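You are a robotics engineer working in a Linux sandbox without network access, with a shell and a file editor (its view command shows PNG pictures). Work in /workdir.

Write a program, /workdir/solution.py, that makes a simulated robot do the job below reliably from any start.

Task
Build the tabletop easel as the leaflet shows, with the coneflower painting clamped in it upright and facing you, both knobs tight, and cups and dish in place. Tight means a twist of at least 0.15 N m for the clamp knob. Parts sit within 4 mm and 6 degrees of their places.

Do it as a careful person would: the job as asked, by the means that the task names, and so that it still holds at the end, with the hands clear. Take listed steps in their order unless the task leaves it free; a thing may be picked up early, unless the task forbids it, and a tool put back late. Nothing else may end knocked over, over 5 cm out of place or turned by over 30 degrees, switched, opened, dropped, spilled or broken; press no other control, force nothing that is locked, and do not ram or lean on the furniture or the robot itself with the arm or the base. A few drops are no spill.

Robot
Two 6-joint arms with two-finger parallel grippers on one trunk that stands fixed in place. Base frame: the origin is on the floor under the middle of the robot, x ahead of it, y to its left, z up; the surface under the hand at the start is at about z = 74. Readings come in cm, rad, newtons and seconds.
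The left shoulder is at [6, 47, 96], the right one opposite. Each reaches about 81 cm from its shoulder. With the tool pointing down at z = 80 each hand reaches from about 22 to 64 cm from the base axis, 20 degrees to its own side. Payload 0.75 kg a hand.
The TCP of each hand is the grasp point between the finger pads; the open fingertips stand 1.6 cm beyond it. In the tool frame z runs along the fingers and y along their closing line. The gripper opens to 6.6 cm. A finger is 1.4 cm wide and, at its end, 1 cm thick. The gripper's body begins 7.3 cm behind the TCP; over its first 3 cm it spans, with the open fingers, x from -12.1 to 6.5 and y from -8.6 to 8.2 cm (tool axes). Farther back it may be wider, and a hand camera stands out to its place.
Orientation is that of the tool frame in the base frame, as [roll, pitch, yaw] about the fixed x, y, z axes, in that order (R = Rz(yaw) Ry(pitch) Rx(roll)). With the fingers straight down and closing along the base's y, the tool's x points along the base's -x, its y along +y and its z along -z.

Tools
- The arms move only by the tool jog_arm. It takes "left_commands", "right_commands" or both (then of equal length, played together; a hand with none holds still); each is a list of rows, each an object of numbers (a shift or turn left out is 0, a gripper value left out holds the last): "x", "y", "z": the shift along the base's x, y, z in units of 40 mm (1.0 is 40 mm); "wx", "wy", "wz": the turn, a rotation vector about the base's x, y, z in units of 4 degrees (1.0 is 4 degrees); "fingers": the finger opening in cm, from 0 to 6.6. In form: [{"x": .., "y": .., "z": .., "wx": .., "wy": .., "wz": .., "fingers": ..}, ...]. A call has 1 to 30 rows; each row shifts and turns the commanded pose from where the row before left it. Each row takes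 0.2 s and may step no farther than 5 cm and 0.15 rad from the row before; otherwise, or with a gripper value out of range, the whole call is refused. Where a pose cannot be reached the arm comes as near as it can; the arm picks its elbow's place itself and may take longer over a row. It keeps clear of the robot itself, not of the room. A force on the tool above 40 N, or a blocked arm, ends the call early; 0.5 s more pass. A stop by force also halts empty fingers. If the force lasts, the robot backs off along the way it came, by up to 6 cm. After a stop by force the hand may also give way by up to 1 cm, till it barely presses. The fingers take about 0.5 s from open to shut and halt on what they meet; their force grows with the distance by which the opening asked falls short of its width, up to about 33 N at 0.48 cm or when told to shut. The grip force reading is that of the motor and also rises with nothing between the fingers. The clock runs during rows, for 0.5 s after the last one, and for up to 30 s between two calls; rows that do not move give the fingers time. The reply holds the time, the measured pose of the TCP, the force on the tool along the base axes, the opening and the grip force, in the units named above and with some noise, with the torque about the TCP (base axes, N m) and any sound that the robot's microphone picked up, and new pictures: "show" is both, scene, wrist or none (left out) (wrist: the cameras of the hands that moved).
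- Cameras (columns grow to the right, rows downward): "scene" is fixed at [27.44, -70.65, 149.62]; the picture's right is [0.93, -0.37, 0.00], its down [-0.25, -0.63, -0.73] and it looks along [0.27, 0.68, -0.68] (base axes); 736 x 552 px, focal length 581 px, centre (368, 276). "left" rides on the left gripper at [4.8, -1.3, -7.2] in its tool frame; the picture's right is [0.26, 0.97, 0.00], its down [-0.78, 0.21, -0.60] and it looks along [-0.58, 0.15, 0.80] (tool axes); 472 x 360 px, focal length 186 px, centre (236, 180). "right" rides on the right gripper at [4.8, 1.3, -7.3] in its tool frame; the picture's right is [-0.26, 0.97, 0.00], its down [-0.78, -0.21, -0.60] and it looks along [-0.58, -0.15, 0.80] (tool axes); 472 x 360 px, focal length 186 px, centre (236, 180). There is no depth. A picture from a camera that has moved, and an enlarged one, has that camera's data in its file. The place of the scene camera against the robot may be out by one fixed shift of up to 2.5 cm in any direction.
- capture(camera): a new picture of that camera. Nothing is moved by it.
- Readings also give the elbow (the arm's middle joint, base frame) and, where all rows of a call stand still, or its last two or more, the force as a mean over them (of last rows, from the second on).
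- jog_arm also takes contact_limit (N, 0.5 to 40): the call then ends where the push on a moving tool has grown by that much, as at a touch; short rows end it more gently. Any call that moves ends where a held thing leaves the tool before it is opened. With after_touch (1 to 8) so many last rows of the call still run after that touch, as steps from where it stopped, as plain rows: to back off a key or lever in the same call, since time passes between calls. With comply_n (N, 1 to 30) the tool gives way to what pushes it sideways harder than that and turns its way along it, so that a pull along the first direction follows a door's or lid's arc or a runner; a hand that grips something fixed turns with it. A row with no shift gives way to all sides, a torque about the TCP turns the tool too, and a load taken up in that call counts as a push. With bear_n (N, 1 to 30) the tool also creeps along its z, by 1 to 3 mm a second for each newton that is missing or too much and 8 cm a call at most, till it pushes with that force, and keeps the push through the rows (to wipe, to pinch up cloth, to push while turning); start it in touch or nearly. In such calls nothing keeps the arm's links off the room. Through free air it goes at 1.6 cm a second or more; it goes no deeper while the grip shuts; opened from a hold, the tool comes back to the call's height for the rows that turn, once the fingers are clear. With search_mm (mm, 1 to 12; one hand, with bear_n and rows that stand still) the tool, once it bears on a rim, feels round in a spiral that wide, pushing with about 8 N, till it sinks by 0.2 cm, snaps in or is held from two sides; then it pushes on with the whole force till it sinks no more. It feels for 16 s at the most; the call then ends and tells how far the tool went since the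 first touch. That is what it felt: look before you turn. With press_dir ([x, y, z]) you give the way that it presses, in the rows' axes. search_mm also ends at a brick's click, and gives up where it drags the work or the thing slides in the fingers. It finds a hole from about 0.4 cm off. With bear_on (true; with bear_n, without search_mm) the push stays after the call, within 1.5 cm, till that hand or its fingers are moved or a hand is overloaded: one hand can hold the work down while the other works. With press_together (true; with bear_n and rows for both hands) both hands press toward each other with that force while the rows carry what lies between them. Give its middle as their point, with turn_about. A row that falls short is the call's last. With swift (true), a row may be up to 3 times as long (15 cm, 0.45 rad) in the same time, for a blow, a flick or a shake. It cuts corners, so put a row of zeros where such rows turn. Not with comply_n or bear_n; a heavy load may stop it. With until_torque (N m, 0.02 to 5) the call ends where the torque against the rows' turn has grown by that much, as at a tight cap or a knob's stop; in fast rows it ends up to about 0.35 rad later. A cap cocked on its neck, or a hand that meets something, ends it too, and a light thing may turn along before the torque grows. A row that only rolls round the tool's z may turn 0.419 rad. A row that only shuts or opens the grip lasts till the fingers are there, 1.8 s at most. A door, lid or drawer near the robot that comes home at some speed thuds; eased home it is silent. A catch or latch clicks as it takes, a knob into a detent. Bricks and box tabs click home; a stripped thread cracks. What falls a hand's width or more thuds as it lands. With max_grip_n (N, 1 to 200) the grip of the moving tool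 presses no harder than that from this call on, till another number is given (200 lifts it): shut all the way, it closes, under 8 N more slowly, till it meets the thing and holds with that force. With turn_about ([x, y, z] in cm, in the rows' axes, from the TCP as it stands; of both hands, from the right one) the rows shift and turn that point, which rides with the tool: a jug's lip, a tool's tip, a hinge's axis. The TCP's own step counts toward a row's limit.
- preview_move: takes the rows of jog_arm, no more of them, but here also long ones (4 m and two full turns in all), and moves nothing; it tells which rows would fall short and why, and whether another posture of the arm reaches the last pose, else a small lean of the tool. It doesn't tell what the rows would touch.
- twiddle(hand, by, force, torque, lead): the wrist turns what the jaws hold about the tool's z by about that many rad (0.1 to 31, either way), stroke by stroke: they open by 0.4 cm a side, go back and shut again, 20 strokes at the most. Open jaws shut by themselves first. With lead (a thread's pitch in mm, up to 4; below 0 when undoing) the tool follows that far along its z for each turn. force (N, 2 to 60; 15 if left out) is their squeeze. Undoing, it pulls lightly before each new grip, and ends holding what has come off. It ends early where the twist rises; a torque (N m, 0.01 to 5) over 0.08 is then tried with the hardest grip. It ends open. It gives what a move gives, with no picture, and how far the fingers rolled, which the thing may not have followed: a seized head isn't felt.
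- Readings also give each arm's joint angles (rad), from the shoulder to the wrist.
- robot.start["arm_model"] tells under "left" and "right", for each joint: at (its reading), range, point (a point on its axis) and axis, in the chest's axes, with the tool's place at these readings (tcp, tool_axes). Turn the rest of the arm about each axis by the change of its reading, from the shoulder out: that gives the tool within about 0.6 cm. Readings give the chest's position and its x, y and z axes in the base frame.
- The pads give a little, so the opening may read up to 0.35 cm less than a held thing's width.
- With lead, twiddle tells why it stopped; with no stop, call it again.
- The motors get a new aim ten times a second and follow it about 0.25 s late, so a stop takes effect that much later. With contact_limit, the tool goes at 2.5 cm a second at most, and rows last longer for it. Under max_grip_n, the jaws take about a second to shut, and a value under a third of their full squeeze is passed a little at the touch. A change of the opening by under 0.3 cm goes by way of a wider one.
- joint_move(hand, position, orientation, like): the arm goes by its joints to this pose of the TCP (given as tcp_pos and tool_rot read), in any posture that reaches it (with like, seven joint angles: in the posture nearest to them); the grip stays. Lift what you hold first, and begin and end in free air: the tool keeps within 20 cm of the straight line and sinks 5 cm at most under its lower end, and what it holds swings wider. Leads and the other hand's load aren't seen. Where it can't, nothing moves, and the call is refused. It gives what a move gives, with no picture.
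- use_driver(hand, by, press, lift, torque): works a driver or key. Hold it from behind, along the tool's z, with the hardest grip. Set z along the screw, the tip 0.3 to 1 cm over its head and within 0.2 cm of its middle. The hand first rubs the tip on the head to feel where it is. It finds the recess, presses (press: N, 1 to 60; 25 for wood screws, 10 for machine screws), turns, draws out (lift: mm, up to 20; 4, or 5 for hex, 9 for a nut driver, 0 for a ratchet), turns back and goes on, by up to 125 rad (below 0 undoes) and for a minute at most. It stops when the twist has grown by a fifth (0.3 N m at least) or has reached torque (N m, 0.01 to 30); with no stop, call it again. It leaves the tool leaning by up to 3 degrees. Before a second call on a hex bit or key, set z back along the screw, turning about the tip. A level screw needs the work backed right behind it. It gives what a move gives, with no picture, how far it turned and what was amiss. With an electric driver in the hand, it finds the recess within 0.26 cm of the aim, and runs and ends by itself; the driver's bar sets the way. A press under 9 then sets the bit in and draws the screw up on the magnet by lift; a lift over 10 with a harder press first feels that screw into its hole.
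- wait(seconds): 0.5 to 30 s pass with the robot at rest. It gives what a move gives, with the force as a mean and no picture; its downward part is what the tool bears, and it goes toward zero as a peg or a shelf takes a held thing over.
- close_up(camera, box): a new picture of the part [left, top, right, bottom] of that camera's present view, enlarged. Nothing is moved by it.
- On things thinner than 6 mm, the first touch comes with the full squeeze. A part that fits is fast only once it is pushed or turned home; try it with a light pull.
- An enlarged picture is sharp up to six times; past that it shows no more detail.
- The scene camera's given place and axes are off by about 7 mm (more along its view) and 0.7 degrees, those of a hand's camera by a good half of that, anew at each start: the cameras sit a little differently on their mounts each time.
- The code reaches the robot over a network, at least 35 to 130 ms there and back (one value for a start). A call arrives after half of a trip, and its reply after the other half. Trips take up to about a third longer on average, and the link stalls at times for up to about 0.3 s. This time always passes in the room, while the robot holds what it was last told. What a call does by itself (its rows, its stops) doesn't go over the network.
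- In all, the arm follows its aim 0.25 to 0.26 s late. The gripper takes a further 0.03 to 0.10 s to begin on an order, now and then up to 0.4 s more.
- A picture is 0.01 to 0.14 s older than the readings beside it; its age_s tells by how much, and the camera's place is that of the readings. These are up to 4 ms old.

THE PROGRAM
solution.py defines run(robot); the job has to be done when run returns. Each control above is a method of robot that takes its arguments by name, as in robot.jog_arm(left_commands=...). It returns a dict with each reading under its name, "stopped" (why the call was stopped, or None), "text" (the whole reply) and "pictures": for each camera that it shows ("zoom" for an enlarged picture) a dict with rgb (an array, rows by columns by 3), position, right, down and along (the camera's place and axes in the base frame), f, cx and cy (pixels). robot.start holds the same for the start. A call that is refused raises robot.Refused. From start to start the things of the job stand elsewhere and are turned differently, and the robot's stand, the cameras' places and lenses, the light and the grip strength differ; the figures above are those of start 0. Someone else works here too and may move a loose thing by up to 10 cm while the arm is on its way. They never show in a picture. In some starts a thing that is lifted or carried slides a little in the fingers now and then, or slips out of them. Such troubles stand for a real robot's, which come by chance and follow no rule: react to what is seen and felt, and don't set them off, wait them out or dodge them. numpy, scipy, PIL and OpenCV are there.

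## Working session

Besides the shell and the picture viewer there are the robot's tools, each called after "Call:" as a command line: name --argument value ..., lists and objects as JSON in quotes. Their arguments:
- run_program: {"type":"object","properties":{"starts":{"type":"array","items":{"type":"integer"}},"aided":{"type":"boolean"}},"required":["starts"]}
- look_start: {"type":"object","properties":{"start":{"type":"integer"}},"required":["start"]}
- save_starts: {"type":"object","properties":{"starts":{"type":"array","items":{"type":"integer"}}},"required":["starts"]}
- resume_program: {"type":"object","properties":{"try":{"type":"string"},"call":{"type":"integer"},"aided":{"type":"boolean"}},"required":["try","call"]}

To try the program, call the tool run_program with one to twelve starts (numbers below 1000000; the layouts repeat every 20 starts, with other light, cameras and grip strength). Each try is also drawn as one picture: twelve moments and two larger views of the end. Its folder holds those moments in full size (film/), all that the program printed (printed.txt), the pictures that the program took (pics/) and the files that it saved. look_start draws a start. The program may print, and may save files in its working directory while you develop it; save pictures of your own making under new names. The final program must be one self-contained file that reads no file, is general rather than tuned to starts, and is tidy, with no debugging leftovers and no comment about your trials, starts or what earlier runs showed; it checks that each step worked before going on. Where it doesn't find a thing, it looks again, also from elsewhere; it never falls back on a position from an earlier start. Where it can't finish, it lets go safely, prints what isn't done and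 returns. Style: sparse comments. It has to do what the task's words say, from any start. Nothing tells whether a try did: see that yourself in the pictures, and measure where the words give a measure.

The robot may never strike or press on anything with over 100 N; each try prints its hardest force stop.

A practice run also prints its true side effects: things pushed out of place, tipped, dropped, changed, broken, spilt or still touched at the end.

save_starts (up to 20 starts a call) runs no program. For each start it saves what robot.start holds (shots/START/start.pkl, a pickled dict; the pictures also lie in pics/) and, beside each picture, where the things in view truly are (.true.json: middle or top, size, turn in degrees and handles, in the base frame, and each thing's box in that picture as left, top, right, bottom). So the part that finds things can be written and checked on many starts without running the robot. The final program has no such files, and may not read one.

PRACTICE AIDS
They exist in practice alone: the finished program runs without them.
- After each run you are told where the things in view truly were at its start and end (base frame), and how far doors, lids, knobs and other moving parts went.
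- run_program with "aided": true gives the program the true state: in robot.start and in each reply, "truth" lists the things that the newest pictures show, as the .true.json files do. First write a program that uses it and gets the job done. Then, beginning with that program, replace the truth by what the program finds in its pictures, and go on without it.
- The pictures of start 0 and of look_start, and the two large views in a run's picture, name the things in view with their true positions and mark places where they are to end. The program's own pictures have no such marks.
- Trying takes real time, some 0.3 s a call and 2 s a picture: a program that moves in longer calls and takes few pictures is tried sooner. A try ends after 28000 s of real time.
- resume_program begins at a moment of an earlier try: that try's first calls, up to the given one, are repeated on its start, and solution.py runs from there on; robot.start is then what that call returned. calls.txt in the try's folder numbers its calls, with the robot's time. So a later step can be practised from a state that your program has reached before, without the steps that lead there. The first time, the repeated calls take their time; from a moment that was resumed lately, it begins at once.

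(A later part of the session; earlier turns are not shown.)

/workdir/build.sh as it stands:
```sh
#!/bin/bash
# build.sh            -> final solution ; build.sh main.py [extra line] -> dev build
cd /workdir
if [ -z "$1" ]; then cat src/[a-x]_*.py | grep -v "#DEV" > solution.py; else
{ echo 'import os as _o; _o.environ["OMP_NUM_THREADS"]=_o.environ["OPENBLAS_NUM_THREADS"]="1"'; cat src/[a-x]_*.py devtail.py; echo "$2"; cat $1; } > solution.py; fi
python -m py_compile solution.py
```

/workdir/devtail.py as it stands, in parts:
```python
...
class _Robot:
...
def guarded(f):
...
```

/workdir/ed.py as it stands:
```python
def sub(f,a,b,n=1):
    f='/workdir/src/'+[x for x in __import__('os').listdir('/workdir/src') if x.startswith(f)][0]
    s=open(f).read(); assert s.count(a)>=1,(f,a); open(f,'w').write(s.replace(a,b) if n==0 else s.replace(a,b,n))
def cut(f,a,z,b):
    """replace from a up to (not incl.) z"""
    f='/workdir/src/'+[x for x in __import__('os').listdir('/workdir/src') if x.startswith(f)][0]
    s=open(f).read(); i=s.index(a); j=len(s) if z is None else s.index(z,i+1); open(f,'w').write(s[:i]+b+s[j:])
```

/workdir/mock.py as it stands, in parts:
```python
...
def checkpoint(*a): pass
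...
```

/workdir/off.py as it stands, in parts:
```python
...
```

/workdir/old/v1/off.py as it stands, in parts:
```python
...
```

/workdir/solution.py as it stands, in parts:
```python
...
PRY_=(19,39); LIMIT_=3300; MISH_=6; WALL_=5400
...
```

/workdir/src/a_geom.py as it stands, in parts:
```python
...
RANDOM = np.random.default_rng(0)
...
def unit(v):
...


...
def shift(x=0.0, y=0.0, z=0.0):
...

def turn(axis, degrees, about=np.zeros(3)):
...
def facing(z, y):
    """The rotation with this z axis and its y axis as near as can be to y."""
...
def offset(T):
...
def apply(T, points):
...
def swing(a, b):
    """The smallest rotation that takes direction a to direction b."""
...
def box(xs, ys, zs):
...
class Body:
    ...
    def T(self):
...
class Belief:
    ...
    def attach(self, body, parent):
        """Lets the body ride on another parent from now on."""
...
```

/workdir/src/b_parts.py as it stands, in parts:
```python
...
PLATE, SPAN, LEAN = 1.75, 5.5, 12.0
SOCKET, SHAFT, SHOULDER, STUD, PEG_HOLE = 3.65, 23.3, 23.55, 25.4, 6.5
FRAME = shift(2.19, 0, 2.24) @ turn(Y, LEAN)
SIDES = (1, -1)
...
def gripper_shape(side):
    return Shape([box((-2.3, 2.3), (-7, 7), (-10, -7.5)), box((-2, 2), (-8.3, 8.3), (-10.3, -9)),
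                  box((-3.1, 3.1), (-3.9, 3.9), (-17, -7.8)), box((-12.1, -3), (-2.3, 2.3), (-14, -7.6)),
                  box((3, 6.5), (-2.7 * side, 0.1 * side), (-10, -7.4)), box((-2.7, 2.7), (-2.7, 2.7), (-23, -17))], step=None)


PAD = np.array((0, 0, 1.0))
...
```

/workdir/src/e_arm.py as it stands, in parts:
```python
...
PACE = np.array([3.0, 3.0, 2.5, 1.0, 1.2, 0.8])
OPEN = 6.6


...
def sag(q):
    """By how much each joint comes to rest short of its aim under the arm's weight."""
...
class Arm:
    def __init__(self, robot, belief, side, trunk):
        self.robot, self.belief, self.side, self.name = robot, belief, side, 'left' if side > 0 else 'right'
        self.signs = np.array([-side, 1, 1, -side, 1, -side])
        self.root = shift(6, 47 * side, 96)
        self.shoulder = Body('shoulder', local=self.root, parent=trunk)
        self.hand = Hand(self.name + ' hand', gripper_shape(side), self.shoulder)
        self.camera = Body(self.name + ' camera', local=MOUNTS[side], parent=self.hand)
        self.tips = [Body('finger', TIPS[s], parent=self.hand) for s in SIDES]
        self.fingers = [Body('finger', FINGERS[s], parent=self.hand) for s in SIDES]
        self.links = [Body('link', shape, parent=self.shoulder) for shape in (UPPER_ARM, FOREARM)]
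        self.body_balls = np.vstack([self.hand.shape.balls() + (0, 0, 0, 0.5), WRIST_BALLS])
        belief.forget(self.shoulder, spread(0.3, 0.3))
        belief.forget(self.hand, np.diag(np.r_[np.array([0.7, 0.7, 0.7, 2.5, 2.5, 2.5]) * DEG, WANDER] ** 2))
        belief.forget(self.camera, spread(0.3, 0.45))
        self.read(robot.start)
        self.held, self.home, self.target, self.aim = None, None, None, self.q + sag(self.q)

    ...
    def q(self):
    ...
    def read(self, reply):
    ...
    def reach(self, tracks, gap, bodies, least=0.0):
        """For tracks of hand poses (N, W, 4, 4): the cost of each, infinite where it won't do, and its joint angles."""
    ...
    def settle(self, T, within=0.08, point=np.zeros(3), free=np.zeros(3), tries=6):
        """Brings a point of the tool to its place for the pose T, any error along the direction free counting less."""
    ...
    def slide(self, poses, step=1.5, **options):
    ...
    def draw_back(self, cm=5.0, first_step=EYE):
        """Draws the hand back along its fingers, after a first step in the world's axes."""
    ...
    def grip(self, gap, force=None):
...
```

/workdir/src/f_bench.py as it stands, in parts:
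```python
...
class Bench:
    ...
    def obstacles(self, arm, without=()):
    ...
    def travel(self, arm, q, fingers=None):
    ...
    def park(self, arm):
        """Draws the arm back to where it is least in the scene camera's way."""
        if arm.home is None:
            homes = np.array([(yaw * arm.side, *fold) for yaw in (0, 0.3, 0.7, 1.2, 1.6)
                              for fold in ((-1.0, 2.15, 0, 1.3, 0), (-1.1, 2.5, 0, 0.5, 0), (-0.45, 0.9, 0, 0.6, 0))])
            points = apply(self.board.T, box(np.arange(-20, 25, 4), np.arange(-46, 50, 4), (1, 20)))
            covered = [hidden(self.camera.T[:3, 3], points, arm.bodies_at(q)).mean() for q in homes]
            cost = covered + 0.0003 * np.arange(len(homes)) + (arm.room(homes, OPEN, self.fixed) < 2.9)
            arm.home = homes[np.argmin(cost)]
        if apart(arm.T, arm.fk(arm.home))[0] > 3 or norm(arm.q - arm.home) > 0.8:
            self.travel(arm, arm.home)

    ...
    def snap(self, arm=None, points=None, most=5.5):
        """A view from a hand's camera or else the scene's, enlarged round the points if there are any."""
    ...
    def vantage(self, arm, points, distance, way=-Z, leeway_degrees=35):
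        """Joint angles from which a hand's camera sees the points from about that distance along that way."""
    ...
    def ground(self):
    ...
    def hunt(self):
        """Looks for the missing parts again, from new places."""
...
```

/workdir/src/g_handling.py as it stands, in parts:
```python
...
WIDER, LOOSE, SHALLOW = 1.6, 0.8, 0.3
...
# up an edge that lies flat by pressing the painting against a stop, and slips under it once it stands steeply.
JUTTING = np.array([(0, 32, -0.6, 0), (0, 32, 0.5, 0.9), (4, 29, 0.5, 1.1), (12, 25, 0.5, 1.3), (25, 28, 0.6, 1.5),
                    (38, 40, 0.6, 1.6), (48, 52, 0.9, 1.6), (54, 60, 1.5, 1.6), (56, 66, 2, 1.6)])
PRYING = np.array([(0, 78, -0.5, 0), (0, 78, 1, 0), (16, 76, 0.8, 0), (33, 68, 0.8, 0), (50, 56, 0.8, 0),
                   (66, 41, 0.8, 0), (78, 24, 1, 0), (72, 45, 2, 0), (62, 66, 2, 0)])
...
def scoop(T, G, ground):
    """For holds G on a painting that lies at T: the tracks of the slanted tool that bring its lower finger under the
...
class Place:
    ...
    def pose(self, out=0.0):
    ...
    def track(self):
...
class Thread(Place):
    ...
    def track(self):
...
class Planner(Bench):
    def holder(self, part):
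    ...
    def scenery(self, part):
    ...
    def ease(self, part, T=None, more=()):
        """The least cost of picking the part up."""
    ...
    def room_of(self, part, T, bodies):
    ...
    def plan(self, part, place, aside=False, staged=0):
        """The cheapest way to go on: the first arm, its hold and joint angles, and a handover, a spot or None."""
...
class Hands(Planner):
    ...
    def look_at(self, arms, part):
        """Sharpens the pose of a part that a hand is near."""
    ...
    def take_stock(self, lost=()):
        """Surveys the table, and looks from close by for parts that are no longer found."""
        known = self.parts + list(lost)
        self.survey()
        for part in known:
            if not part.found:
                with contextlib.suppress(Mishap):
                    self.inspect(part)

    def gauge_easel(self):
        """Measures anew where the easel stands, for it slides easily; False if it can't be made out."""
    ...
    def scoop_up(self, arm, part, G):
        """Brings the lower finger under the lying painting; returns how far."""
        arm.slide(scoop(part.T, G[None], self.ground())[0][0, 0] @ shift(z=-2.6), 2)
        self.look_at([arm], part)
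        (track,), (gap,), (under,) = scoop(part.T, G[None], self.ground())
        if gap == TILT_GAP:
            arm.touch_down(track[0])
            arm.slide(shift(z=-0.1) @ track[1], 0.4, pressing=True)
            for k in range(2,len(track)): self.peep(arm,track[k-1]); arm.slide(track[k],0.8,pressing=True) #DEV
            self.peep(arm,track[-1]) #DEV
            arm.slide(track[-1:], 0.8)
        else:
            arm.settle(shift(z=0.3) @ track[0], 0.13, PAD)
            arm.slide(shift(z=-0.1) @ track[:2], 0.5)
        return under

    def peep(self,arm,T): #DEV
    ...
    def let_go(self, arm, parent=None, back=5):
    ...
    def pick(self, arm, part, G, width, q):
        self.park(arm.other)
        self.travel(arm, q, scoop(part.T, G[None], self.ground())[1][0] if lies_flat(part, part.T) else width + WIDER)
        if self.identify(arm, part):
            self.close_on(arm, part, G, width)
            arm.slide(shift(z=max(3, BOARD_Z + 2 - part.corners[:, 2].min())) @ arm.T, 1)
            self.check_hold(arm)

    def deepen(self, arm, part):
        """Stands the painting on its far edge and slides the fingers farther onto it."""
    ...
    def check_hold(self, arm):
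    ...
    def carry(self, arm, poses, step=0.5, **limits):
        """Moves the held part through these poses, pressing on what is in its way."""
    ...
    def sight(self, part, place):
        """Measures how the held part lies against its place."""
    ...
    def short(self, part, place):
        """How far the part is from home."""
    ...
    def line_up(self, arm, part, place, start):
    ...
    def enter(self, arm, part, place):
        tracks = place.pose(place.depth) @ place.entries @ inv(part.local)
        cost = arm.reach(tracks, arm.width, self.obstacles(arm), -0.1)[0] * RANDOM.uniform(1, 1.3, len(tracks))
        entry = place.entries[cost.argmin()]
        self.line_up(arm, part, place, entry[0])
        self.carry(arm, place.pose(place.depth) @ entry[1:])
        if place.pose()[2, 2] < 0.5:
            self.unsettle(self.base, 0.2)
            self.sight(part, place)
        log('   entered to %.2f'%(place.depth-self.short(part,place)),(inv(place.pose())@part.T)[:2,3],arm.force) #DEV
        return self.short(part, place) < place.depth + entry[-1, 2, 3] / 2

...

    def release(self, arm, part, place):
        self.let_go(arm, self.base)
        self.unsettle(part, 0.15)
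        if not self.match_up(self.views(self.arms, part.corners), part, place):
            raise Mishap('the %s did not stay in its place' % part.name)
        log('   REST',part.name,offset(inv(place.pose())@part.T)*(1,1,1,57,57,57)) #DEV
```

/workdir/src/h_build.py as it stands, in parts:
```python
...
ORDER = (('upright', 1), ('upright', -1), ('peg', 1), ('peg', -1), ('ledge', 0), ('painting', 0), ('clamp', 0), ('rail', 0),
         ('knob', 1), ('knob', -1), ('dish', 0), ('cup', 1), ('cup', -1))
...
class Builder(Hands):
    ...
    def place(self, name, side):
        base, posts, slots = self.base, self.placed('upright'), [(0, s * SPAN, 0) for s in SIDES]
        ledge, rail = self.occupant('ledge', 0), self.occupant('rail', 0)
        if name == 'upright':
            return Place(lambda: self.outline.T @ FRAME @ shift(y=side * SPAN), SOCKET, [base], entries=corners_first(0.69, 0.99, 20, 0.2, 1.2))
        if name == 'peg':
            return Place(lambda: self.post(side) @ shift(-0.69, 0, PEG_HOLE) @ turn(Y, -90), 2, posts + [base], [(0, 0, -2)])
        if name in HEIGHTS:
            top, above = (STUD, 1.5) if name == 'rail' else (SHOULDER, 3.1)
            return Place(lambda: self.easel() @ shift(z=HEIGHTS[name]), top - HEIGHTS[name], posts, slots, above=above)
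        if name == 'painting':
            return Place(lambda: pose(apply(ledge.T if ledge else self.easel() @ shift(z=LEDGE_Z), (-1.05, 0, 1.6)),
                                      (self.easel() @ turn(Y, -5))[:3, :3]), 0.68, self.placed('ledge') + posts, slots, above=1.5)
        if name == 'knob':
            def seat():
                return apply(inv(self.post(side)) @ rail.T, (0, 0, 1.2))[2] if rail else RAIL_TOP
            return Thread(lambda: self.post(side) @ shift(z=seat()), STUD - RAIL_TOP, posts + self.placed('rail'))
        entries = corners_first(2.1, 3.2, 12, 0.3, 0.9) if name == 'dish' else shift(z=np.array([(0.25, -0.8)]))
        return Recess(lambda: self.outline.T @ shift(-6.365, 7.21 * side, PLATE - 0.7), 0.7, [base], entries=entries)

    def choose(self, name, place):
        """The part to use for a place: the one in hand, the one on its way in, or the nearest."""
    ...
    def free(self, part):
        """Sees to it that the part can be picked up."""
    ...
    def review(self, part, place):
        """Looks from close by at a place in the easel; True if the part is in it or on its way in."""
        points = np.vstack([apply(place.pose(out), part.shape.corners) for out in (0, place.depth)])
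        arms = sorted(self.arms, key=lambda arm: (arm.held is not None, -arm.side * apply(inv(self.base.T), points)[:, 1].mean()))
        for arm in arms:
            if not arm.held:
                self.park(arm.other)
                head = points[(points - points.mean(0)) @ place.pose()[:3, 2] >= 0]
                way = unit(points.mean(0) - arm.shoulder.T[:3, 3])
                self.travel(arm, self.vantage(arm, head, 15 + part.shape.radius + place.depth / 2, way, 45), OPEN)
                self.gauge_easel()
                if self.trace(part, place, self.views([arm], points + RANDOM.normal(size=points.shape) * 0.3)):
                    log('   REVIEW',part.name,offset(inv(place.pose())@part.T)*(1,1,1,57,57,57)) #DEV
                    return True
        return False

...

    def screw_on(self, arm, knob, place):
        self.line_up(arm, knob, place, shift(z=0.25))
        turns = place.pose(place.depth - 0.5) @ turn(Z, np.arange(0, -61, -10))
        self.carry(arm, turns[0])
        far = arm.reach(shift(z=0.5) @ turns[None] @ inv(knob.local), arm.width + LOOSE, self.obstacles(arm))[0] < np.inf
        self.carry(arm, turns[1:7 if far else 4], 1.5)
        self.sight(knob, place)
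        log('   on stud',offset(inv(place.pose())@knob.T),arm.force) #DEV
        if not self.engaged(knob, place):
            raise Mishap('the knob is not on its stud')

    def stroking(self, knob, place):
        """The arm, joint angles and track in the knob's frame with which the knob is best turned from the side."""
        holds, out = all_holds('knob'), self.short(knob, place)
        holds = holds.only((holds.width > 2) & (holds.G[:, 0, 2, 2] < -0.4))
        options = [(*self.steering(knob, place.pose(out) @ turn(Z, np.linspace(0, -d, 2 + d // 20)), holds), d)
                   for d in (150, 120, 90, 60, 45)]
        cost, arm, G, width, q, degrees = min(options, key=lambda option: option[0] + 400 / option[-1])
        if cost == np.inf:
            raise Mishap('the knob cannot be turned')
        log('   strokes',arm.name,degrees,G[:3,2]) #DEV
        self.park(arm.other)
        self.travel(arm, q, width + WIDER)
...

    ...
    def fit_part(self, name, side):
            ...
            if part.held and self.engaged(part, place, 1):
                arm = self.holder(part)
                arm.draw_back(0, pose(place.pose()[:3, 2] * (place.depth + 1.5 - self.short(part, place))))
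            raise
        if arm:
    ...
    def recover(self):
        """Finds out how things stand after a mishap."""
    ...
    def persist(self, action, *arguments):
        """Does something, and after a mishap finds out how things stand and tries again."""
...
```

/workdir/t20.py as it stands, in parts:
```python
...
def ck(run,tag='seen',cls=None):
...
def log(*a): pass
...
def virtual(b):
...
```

```bash
cd /workdir && cat > t22.py <<'E'
from ed import *
# geometry
sub('b',"SOCKET, SHAFT, SHOULDER, STUD, PEG_HOLE = 3.65, 23.3, 23.55, 25.4, 6.5\nFRAME = shift(2.19, 0, 2.24) @ turn(Y, LEAN)","SOCKET, SHAFT, SHOULDER, STUD, PEG_HOLE = 3.8, 23.3, 23.55, 25.4, 6.5\nFRAME = shift(2.159, 0, 2.093) @ turn(Y, LEAN)")
sub('b',"box((-2.3, 2.3), (-7, 7), (-10, -7.5))","box((-2.3, 2.3), (-7.75, 7.75), (-10, -7.7))")
# first parking
sub('e',"self.held, self.home, self.target, self.aim = None, None, None, self.q + sag(self.q)","self.held, self.home, self.target, self.aim = None, np.array((0, *FOLDS[0])), None, self.q + sag(self.q)")
sub('e',"OPEN = 6.6\n","FOLDS = ((-1.0, 2.15, 0, 1.3, 0), (-1.1, 2.5, 0, 0.5, 0), (-0.45, 0.9, 0, 0.6, 0))\nOPEN = 6.6\n")
cut('f',"            homes = np.array([(yaw","            points = apply(self.board.T, box(np.arange(-20, 25","            homes = np.array([(yaw * arm.side, *fold) for yaw in (0, 0.3, 0.7, 1.2, 1.6) for fold in FOLDS])\n")
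# painting
cut('g',"JUTTING = ","PRYING = ","""JUTTING = np.array([(0, 32, -0.6, 0), (0, 32, 0.5, 0.9), (4, 29, 0.4, 1.3), (12, 25, 0.4, 1.7), (25, 27, 0.4, 2.2),
                    (38, 39, 0.5, 2.6), (48, 51, 0.9, 2.7), (54, 60, 1.5, 2.7), (56, 66, 2, 2.7)])
""")
cut('g',"            for k in range(2,len(track))","            arm.slide(track[-1:], 0.8)","""            arm.slide(track[2:], 1.2, pressing=True)
            self.peep(arm,track[-1]) #DEV
""")
# entries
sub('g',"        cost = arm.reach(tracks, arm.width, self.obstacles(arm), -0.1)[0] * RANDOM.uniform(1, 1.3, len(tracks))\n        entry = place.entries[cost.argmin()]\n",
"        cost = sum(np.minimum(arm.reach(tracks, arm.width, self.obstacles(arm), least)[0], 9) for least in (-2, -0.6, -0.1, 0.4))\n        entry = place.entries[np.argmin(cost + RANDOM.uniform(0, 1.5, len(tracks)))]\n")
sub('g',"return self.short(part, place) < place.depth + entry[-1, 2, 3] / 2","return place.depth - self.short(part, place) > min(-0.5 * entry[-1, 2, 3], 0.45 * place.depth)")
sub('h',"shift(z=np.array([(0.25, -0.8)]))","shift(z=np.array([(0.25, -1.1)]))")
sub('h',"shift(-0.69, 0, PEG_HOLE)","shift(-0.81, 0, PEG_HOLE)")
sub('g',"""                self.check_hold(arm)
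                self.sight(part, place)
                left =""","""                with contextlib.suppress(Mishap):
                    self.check_hold(arm)
                    self.sight(part, place)
                left =""")
sub('g',"    def release(self, arm, part, place):",'''    def back_out(self, arm, part, place):
        """Frees the hand of the easel after a mishap: a part that is well in stays there, any other is drawn out."""
        if self.short(part, place) > place.depth - 1.3:
            arm.draw_back(0, pose(place.pose()[:3, 2] * (place.depth + 1.5 - self.short(part, place))))
        if self.short(part, place) < place.depth - 0.2:
            self.let_go(arm, self.base)

    def release(self, arm, part, place):''')
cut('h',"                arm = self.holder(part)\n                arm.draw_back(0","            raise\n        if arm:","                self.back_out(self.holder(part), part, place)\n")
# knob
cut('h',"    def screw_on(","    def stroking(",'''    def screw_on(self, arm, knob, place):
        """Sets the knob on its stud and gives it a first turn."""
        for _ in range(4):
            self.line_up(arm, knob, place, shift(z=0.25))
            if norm((inv(place.pose()) @ knob.T)[:2, 3]) < 0.22:
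                break
        turns = place.pose(place.depth - 0.5) @ turn(Z, np.arange(0, -61, -10))
        self.carry(arm, turns[0])
        far = arm.reach(shift(z=0.5) @ turns[None] @ inv(knob.local), arm.width + LOOSE, self.obstacles(arm))[0] < np.inf
        with contextlib.suppress(Mishap):
            self.carry(arm, turns[1:7 if far else 4], 1.5)
        log('   on stud',offset(inv(place.pose())@knob.T),arm.force) #DEV

''')
# pegs from the side
sub('h',"""                way = unit(points.mean(0) - arm.shoulder.T[:3, 3])
                self.travel(arm, self.vantage(arm, head, 15 + part.shape.radius + place.depth / 2, way, 45), OPEN)
""","""                way, scope = unit(points.mean(0) - arm.shoulder.T[:3, 3]), 45
                if part.name == 'peg':
                    way, scope = self.base.T[:3, :3] @ (0.45, -arm.side, -0.1), 18
                self.travel(arm, self.vantage(arm, head, 15 + part.shape.radius + place.depth / 2, way, scope), OPEN)
""")
E
python t22.py; cat t29.py; cat exp8.py; ls runs | tail -50 | tr '\n' ' '
```

```text
exec(open("t20.py").read().split("if __name__")[0])
for run in sys.argv[1:]:
    b=ck(run); virtual(b); p=b.kit[3]; t=time.time()
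    b.base.local=b.board.T@shift(-5.65,0,0); b.base.placed=True
    for name,side in ORDER[:5]:
        pl=b.place(name,side); q=b.choose(name,pl); q.parent=None; q.local=pl.pose(); q.placed=True; q.side=side
    print(run,apply(inv(b.board.T),p.centre),end='')
    try: b.free(p); print('ease %.1f'%b.ease(p),apply(inv(b.board.T),p.centre),'%.0fs'%(time.time()-t))
    except Mishap as e: print('FAIL',e,'%.0fs'%(time.time()-t))
_scoop=scoop
def scoop_p(T,G,ground):
    tr,gap,under=_scoop(T,G,ground)
    return tr,gap,under*(-tr[:,0,2,2]>.95)
def pry(robot,n):
    global scoop
    scoop=scoop_p
    b=Builder(robot); b.persist(b.get_bearings); checkpoint('seen'); p=b.kit[3]; pl=b.place('painting',0)
    VAR=[(89,.45),(89,1.0),(84,.3),(89,.2),(70,.45),(84,.6),(89,.7),(78,.3),(95,.5),(89,1.6)]
    if n%40>20: VAR=VAR[::-1]
    def scoop_up(arm,part,G):
        s,pre=VAR[k]; PRYING[:]=[(0,s,-.5,0),(0,s,pre,0),(1,s,pre,0),(2,s,pre,0),(4,s,pre,0),(8,s-2,pre,0),(16,s-6,pre,0),(26,s-14,pre,0),(38,s-26,pre,0)]
        arm.slide(scoop(part.T, G[None], b.ground())[0][0, 0] @ shift(z=-2.6), 2)
        b.look_at([arm], part)
        (track,), (gap,), (under,) = scoop(part.T, G[None], b.ground())
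        arm.settle(shift(z=.5)@track[0],.15,PAD); arm.settle(shift(z=.03)@track[0],.07,PAD)
        log('VARIANT',s,pre,(arm.T-track[0])[:3,3],arm.force)
        pts=np.vstack([part.corners,part.corners+6*Z])
        for j in range(1,9):
            arm.slide(shift(z=-.05*(j==1))@track[j],0.5,pressing=True); b.peep(arm,track[j])
            if j in (1,4,6,8): b.snap(None,pts)
        arm.slide(shift(z=.3)@track[7:3:-1],.8,pressing=True); arm.draw_back(6,pose(.5*unit((track[0]-track[1])[:3,3])))
        raise KeyError
    b.scoop_up=scoop_up; keep=PRYING.copy()
    for k in range(7):
        try:
            PRYING[:]=keep
            log('TRIAL',k,'at',apply(inv(b.board.T),p.centre),'up',p.T[2,:3])
            if not p.found: b.hunt()
            b.free(p)
            while not p.held:
                arm,G,w,q,then=b.plan(p,pl); b.pick(arm,p,G,w,q)
        except KeyError:
            b.park(arm); b.find_board_again=0; b.take_stock([p])
        except Mishap as e:
            log('MISHAP',e); b.recover()
_run=run
def run(robot):
    n=int(_os.getcwd().split('start')[-1])
    guarded(lambda:pry(_Robot(robot),n) if n in PRY_ else _run(_Robot(robot)))
012_start3 013_start3 014_start3 015_start3 016_start3 017_start3 018_start15 018_start16 018_start2 018_start3 018_start5 019_start12 019_start6 020_start16 021_start16 022_start10 022_start14 022_start16 022_start2 022_start3 024_start1 024_start14 024_start17 024_start18 024_start19 024_start21 024_start28 024_start34 024_start37 024_start8 025_start1 025_start14 025_start17 025_start18 025_start19 025_start21 025_start28 025_start38 025_start39 025_start8 028_start1 028_start11 028_start13 028_start14 028_start19 028_start39 028_start4 028_start7 028_start8 028_start9 
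```

```bash
cd /workdir && ./build.sh exp8.py "PRY_=()" >/dev/null; cat t20.py | head -50; cat > t37.py <<'E'
exec(open("t20.py").read().split("if __name__")[0])
rng=np.random.default_rng(int(sys.argv[1]))
for run in sys.argv[2:]:
  for trial in range(4):
    b=ck(run); virtual(b); p=b.kit[3]; t=time.time()
    b.base.local=b.board.T@shift(-5.65,0,0); b.base.placed=True
    for name,side in ORDER[:5]:
        pl=b.place(name,side); q=b.choose(name,pl); q.parent=None; q.local=pl.pose(); q.placed=True; q.side=side
    T0=p.T
    for k in range(2000):
        d=rng.uniform(3,10); a=rng.uniform(0,6.28); c=p.shape.centre
        R=turn(Z,rng.normal()*10)[:3,:3]@swing(T0[:3,0]*np.sign(T0[2,0]),Z)@T0[:3,:3]
        ctr=apply(T0,c)+d*np.array([np.cos(a),np.sin(a),0]); ctr[2]=b.table.T[2,3]-1.1+.2
        T=pose(ctr-R@c,R)
        if b.room_of(p,T,[o for o in b.scenery(p) if o is not b.table])>0.1: break
    else: print(run,'none'); break
    p.local=T; p.level=True
    print(run,apply(inv(b.board.T),p.centre),'yaw %.0f'%np.degrees(np.arctan2(T[1,1],T[0,1])),end='')
    try: b.free(p); print(' ease %.1f'%b.ease(p),apply(inv(b.board.T),p.centre),'%.0fs'%(time.time()-t))
    except Mishap as e: print(' FAIL',e,'%.0fs'%(time.time()-t))
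E
(timeout 500 python t37.py 1 028_start19 028_start14 > v/t37a.txt 2>&1 &  timeout 500 python t37.py 2 025_start18 028_start8 025_start17 > v/t37b.txt 2>&1; wait); cat v/t37a.txt v/t37b.txt | cut -c1-250
```

```text
exec(open("off.py").read())
def ck(run,tag='seen',cls=None):
    s=pickle.load(open(f'runs/{run}/ck_{tag}.pkl','rb')); b=(cls or Builder)(Fake(int(run.split('start')[1])%20)); _load(b,s); return b
_log=log
def log(*a): pass
def why(b,p,pl):
    h=all_holds(p.name)
    return ' '.join('%s pick %d goal %d'%(a.name,np.isfinite(b.approaches(a,p,h)[0].min(1)).sum(),np.isfinite(b.deliveries(a,p,h,pl)[0].min(1)).sum()) for a in b.arms)
def virtual(b):
    def pick(arm,p,G,w,q): arm.held=p; arm.width=w; p.parent=arm.hand; p.local=inv(G); print(arm.name[0],end='')
    def down(arm,p,s): arm.held=None; p.parent=None; p.local=s.T; print('_'+p.name[:3],end=' ')
    def over(arm,p,G,w,*a): arm.held=None; print('>',end=''); pick(arm.other,p,G,w,0)
    def shove(p):
        o=min((b.nudges if p.name=="painting" else b.pushes)(p),key=first,default=[np.inf])
        if o[0]==np.inf: raise Mishap('no push for '+p.name)
        print('[push %s %.0f %s]'%(p.name,o[0],(o[-1]-p.T)[:2,3].round(0)),end=''); p.local=o[-1]
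    b.pick,b.set_down,b.hand_over,b.shove,b.inspect=pick,down,over,shove,lambda p:0; b.gauge_easel=lambda:True; b.deepen=lambda a,p:0; b.take_stock=lambda *a:0
def play(b):
    t=time.time(); virtual(b); b.base.local=b.board.T@shift(-5.65,0,0); b.base.placed=True
    try: b.make_room()
    except Mishap as e: print('\n  FAIL room',e)
    for name,side in ORDER:
        pl=b.place(name,side); p=b.choose(name,pl); print(' ',name[:3],end=':')
        try: b.free(p); b.fetch(p,pl)
        except Mishap as e: print('\n  FAIL',name,side,p.centre.round(1),'up',p.T[2,:3].round(2),why(b,p,pl),e)
        p.parent=None; p.local=pl.pose(); p.placed=True; b.arms[0].held=b.arms[1].held=None
    print(' %.0fs'%(time.time()-t))
if __name__=='__main__':
    for run in sys.argv[1:]:
        b=ck(run); print('==',run,b.board.T[:2,3],[p.name for p in b.kit if not p.found]); play(b)
028_start19 [-1.22 55.88 -0.9 ] yaw -173 FAIL no push for painting 37s
028_start19 [-4.97 51.71 -0.9 ] yaw -174[push painting 35 [ 0. -3.]][push painting 30 [ 0. -1.]] ease 24.7 [-4.03 47.75 -0.9 ] 28s
028_start19 [ 6.54 51.55 -0.9 ] yaw 180[push painting 35 [-0. -3.]][push painting 30 [-0. -1.]] ease 24.9 [ 6.5  47.75 -0.9 ] 26s
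028_start19 [ 2.09 51.36 -0.9 ] yaw -177[push painting 35 [ 0. -3.]][push painting 30 [ 0. -1.]] ease 24.8 [ 2.48 47.75 -0.9 ] 29s
028_start14 [ 3.37 51.85 -0.9 ] yaw -90[push painting 30 [ 0. -1.]] ease 25.1 [ 3.38 50.55 -0.9 ] 14s
028_start14 [ 7.13 51.32 -0.9 ] yaw -97[push painting 30 [-1. -0.]] ease 25.1 [ 6.1  50.25 -0.9 ] 10s
028_start14 [ 2.76 51.34 -0.9 ] yaw -87[push painting 30 [ 0. -1.]] ease 25.1 [ 3.13 50.25 -0.9 ] 16s
028_start14 [ 2.97 52.74 -0.9 ] yaw -97[push painting 33 [-1. -2.]] ease 25.0 [ 1.82 50.25 -0.9 ] 12s
025_start18 [ 6.93 51.28 -0.9 ] yaw 91[push painting 30 [ 0. -1.]] ease 25.2 [ 7.14 50.25 -0.9 ] 13s
025_start18 [ 6.16 55.63 -0.9 ] yaw 101 FAIL no push for painting 43s
025_start18 [ 2.18 51.55 -0.9 ] yaw 76[push painting 30 [-2. -3.]] ease 25.1 [ 0.14 50.25 -0.9 ] 10s
025_start18 [ 2.77 51.74 -0.9 ] yaw 67[push painting 30 [-4. -4.]] ease 25.1 [-0.74 50.25 -0.9 ] 17s
028_start8 [ 5.33 51.55 -0.9 ] yaw -103[push painting 30 [-2. -0.]] ease 25.1 [ 3.44 50.25 -0.9 ] 6s
028_start8 [ 3.02 53.3  -0.9 ] yaw -102[push painting 33 [-2. -2.]] ease 25.0 [ 1.03 50.25 -0.9 ] 12s
028_start8 [ 1.31 53.35 -0.9 ] yaw -102[push painting 33 [-2. -2.]] ease 25.0 [-0.81 50.25 -0.9 ] 14s
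028_start8 [ 7.16 52.57 -0.9 ] yaw -105[push painting 33 [-2. -1.]] ease 25.1 [ 4.5  50.25 -0.9 ] 11s
025_start17 [ 2.22 51.57 -0.9 ] yaw 151[push painting 30 [-1. -5.]] ease 24.7 [-1.46 47.75 -0.9 ] 21s
025_start17 [ 1.48 50.88 -0.9 ] yaw 154[push painting 30 [-1. -4.]] ease 24.7 [-1.72 47.75 -0.9 ] 23s
025_start17 [-3.73 51.94 -0.9 ] yaw 155[push painting 33 [-1. -5.]] ease 24.7 [-7.39 47.75 -0.9 ] 29s
025_start17 [-2.92 51.05 -0.9 ] yaw 153[push painting 30 [-1. -4.]] ease 24.7 [-6.32 47.75 -0.9 ] 20s
```

```bash
cd /workdir && cat > exp9.py <<'E'
def pry(robot,n):
    b=Builder(robot); b.persist(b.get_bearings); checkpoint('seen'); p=b.kit[3]; pl=b.place('painting',0)
    def lift():
        b.free(p)
        for _ in range(5):
            if p.held: return
            arm,G,w,q,then=b.plan(p,pl); b.pick(arm,p,G,w,q)
    def lay():
        arm=b.holder(p); way=inv(p.local)[:3,2]*(0,1,1); e=np.sign(way)*(np.abs(way)==np.abs(way).max()); L=np.abs(e)@(0,16,11)
        ahead=-b.board.T[:3,1]; R=facing(ahead,-Z)@inv(facing(e,X)); best=None
        for x in (0,3,-3,6,-6):
            far=apply(b.board.T,(x,43.5,-1.1)); Tf=pose(far+.2*Z-ahead*L/2-R@p.shape.centre,R)
            Ts=shift(z=np.array((3,.3,.3)))@turn(np.cross(Z,ahead),np.array((55,55,33)),far)@Tf
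            c,q=arm.reach((Ts@inv(p.local))[None],3,b.obstacles(arm),.1)
            c=c[0]+10*(b.room_of(p,Tf,[o for o in b.scenery(p) if o not in (b.table,b.board)])<.3)
            if best is None or c<best[0]: best=c,q[0,0],Ts,Tf
        log('LAY',best[0]); b.travel(arm,best[1]); arm.slide(best[2][1:]@inv(p.local),1)
        b.belief.attach(p,None); arm.held=None; arm.grip(2); arm.draw_back(5); p.local=best[3]; b.park(arm); b.take_stock([p])
    VAR=[(78,1,78),(78,.5,78),(86,.6,78),(70,.6,78),(86,1.2,78),(78,.6,60),(90,.4,78)]
    def scoop_up(arm,part,G):
        if scoop(part.T, G[None], b.ground())[0][0,0,2,2]>-.9: return Hands.scoop_up(b,arm,part,G)
        s,pre,top=VAR[k]
        PRYING[:]=[(0,s,-.5,0),(0,s,pre,0),(4,s,pre,0),(16,s-2,pre,0),(33,s-10,pre,0),(50,56,pre,0),(66,41,pre,0),(78,24,1,0),(72,45,2,0)]
        arm.slide(scoop(part.T, G[None], b.ground())[0][0, 0] @ shift(z=-2.6), 2)
        b.look_at([arm], part)
        (track,), (gap,), (under,) = scoop(part.T, G[None], b.ground())
        arm.settle(shift(z=.5)@track[0],.15,PAD); arm.settle(shift(z=.03)@track[0],.07,PAD)
        log('VARIANT',s,pre,(arm.T-track[0])[:3,3],arm.force)
        pts=np.vstack([part.corners,part.corners+9*Z])
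        for j in range(1,9):
            arm.slide(shift(z=-.05*(j==1))@track[j],0.6,pressing=True); b.peep(arm,track[j])
            if j in (1,3,6,8): b.snap(None,pts)
        arm.grip(0); log('pry gap',arm.gap)
        if arm.gap>.1: arm.slide(track[5]@shift(y=-np.sign(track[5][2,1])*1.6),1); arm.slide(track[4]@shift(y=-np.sign(track[5][2,1])*1.6),1)
        arm.grip(2.5); arm.draw_back(6,shift(z=.5))
        raise KeyError
    b.persist(lift); log('LIFTED'); lay()
    b.scoop_up=scoop_up; keep=PRYING.copy()
    for k in range(7):
        try:
            PRYING[:]=keep
            log('TRIAL',k,'at',apply(inv(b.board.T),p.centre),'up',p.T[2,:3])
            if not p.found: b.hunt()
            lift(); lay()
        except KeyError:
            b.take_stock([p])
        except Mishap as e:
            log('MISHAP',e); b.recover()
_run=run
def run(robot):
    n=int(_os.getcwd().split('start')[-1])
    guarded(lambda:pry(_Robot(robot),n) if n in PRY_ else _run(_Robot(robot)))
E
./build.sh exp9.py "PRY_=(59,); LIMIT_=3300; MISH_=6; WALL_=5400"; cat mock.py | head -40; timeout 500 python mock.py 028_start7 2>&1 | tail -8 | cut -c1-200; grep -h "cpu" runs/028_start7/log.txt | tail -1
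```

```text
# kinematic smoke test: perfect tracking, stubbed vision
exec(open("t20.py").read().split("if __name__")[0])
log=_log
def checkpoint(*a): pass
class Mock:
    class Refused(Exception): pass
    truth=None
    def __init__(s,b):
        s.b=b; s.start=b.robot.start; s.t=0; s.want=0; s.fail=None
        s.cmd={a.name:joint_frames(a.aim)[6] for a in b.arms}; s.q={a.name:a.q.copy() for a in b.arms}; s.gap={a.name:a.gap for a in b.arms}; s.tw=0
    def jog_arm(s,**k):
        out={'stopped':None,'text':''}; _CALLS[0]+=1
        for a in s.b.arms:
            rows=k.get(a.name+'_commands')
            if rows:
                assert len(rows)<=30
                for r in rows:
                    assert np.all(np.isfinite(list(r.values())))
                    assert norm([r.get(c,0) for c in 'xyz'])*4<=5 and norm([r.get('w'+c,0) for c in 'xyz'])*4*DEG<=.15
                    s.t+=.2
                    if 'fingers' in r: s.gap[a.name]=r['fingers'] if r['fingers']>0 else (a.width-.1 if a.held else s.want)
                s.t+=.6
                if any(len(r)>1 for r in rows):
                    q=a.aim-sag(a.aim); s.q[a.name]=s.q[a.name]+np.sign(q-s.q[a.name])*np.maximum(np.abs(q-s.q[a.name])-PLAY,0)
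            q=s.q[a.name]; T=a.root@joint_frames(q)[6]
            out.update({a.name+'_tcp_pos':T[:3,3],a.name+'_tool_rot':Rotation.from_matrix(T[:3,:3]).as_euler('xyz'),a.name+'_joint angles':np.insert(q*a.signs,2,0),a.name+'_finger_gap':s.gap[a.name],a.name+'_force':[0,0,0],a.name+'_wrist_torque':[0,0,0]})
        out['time_s']=_CALLS[1]=s.t
        return out
class V:
    def __init__(s,c): s.camera=c; s.call=0
def fit(belief,views,bodies,blockers,least=0.45): return 0.9,100
def matches(views,body,blockers): return np.full(80,.9)
def mock(run,tag='seen'):
    b=ck(run,tag); m=Mock(b); b.robot=m
    for a in b.arms: a.robot=m
    b.crop=lambda arm,*a:V(arm.camera if arm else b.camera)
    def seek(parts,views,last=None):
        for p in parts: p.found=True
    b.seek=seek
    b.adopt=lambda p,poses,views:setattr(p,'found',True) or True
434 1209|    EASEL 0.90 [-5.64  0.01] -0.0
434 1209|     trace peg 0.00 80 0.90 0.00
434 1209|     trace peg 0.57 80 0.90 0.57
434 1209|     trace peg 1.13 80 0.90 1.13
434 1209|     trace peg 1.70 80 0.90 1.70
434 1209|    REVIEW peg [ 0.  0.  0.  0. -0. -0.]
peg True
cpu 193.81581497192383 sim 1214.8000000001102
1154 2118| CHECKPOINT in_cup9 cpu 250
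```

```bash
cd /workdir && rm -rf runs/028_*/d runs/028_*/pics && cp -r src bak/src_029
```

```text
(no output)
```

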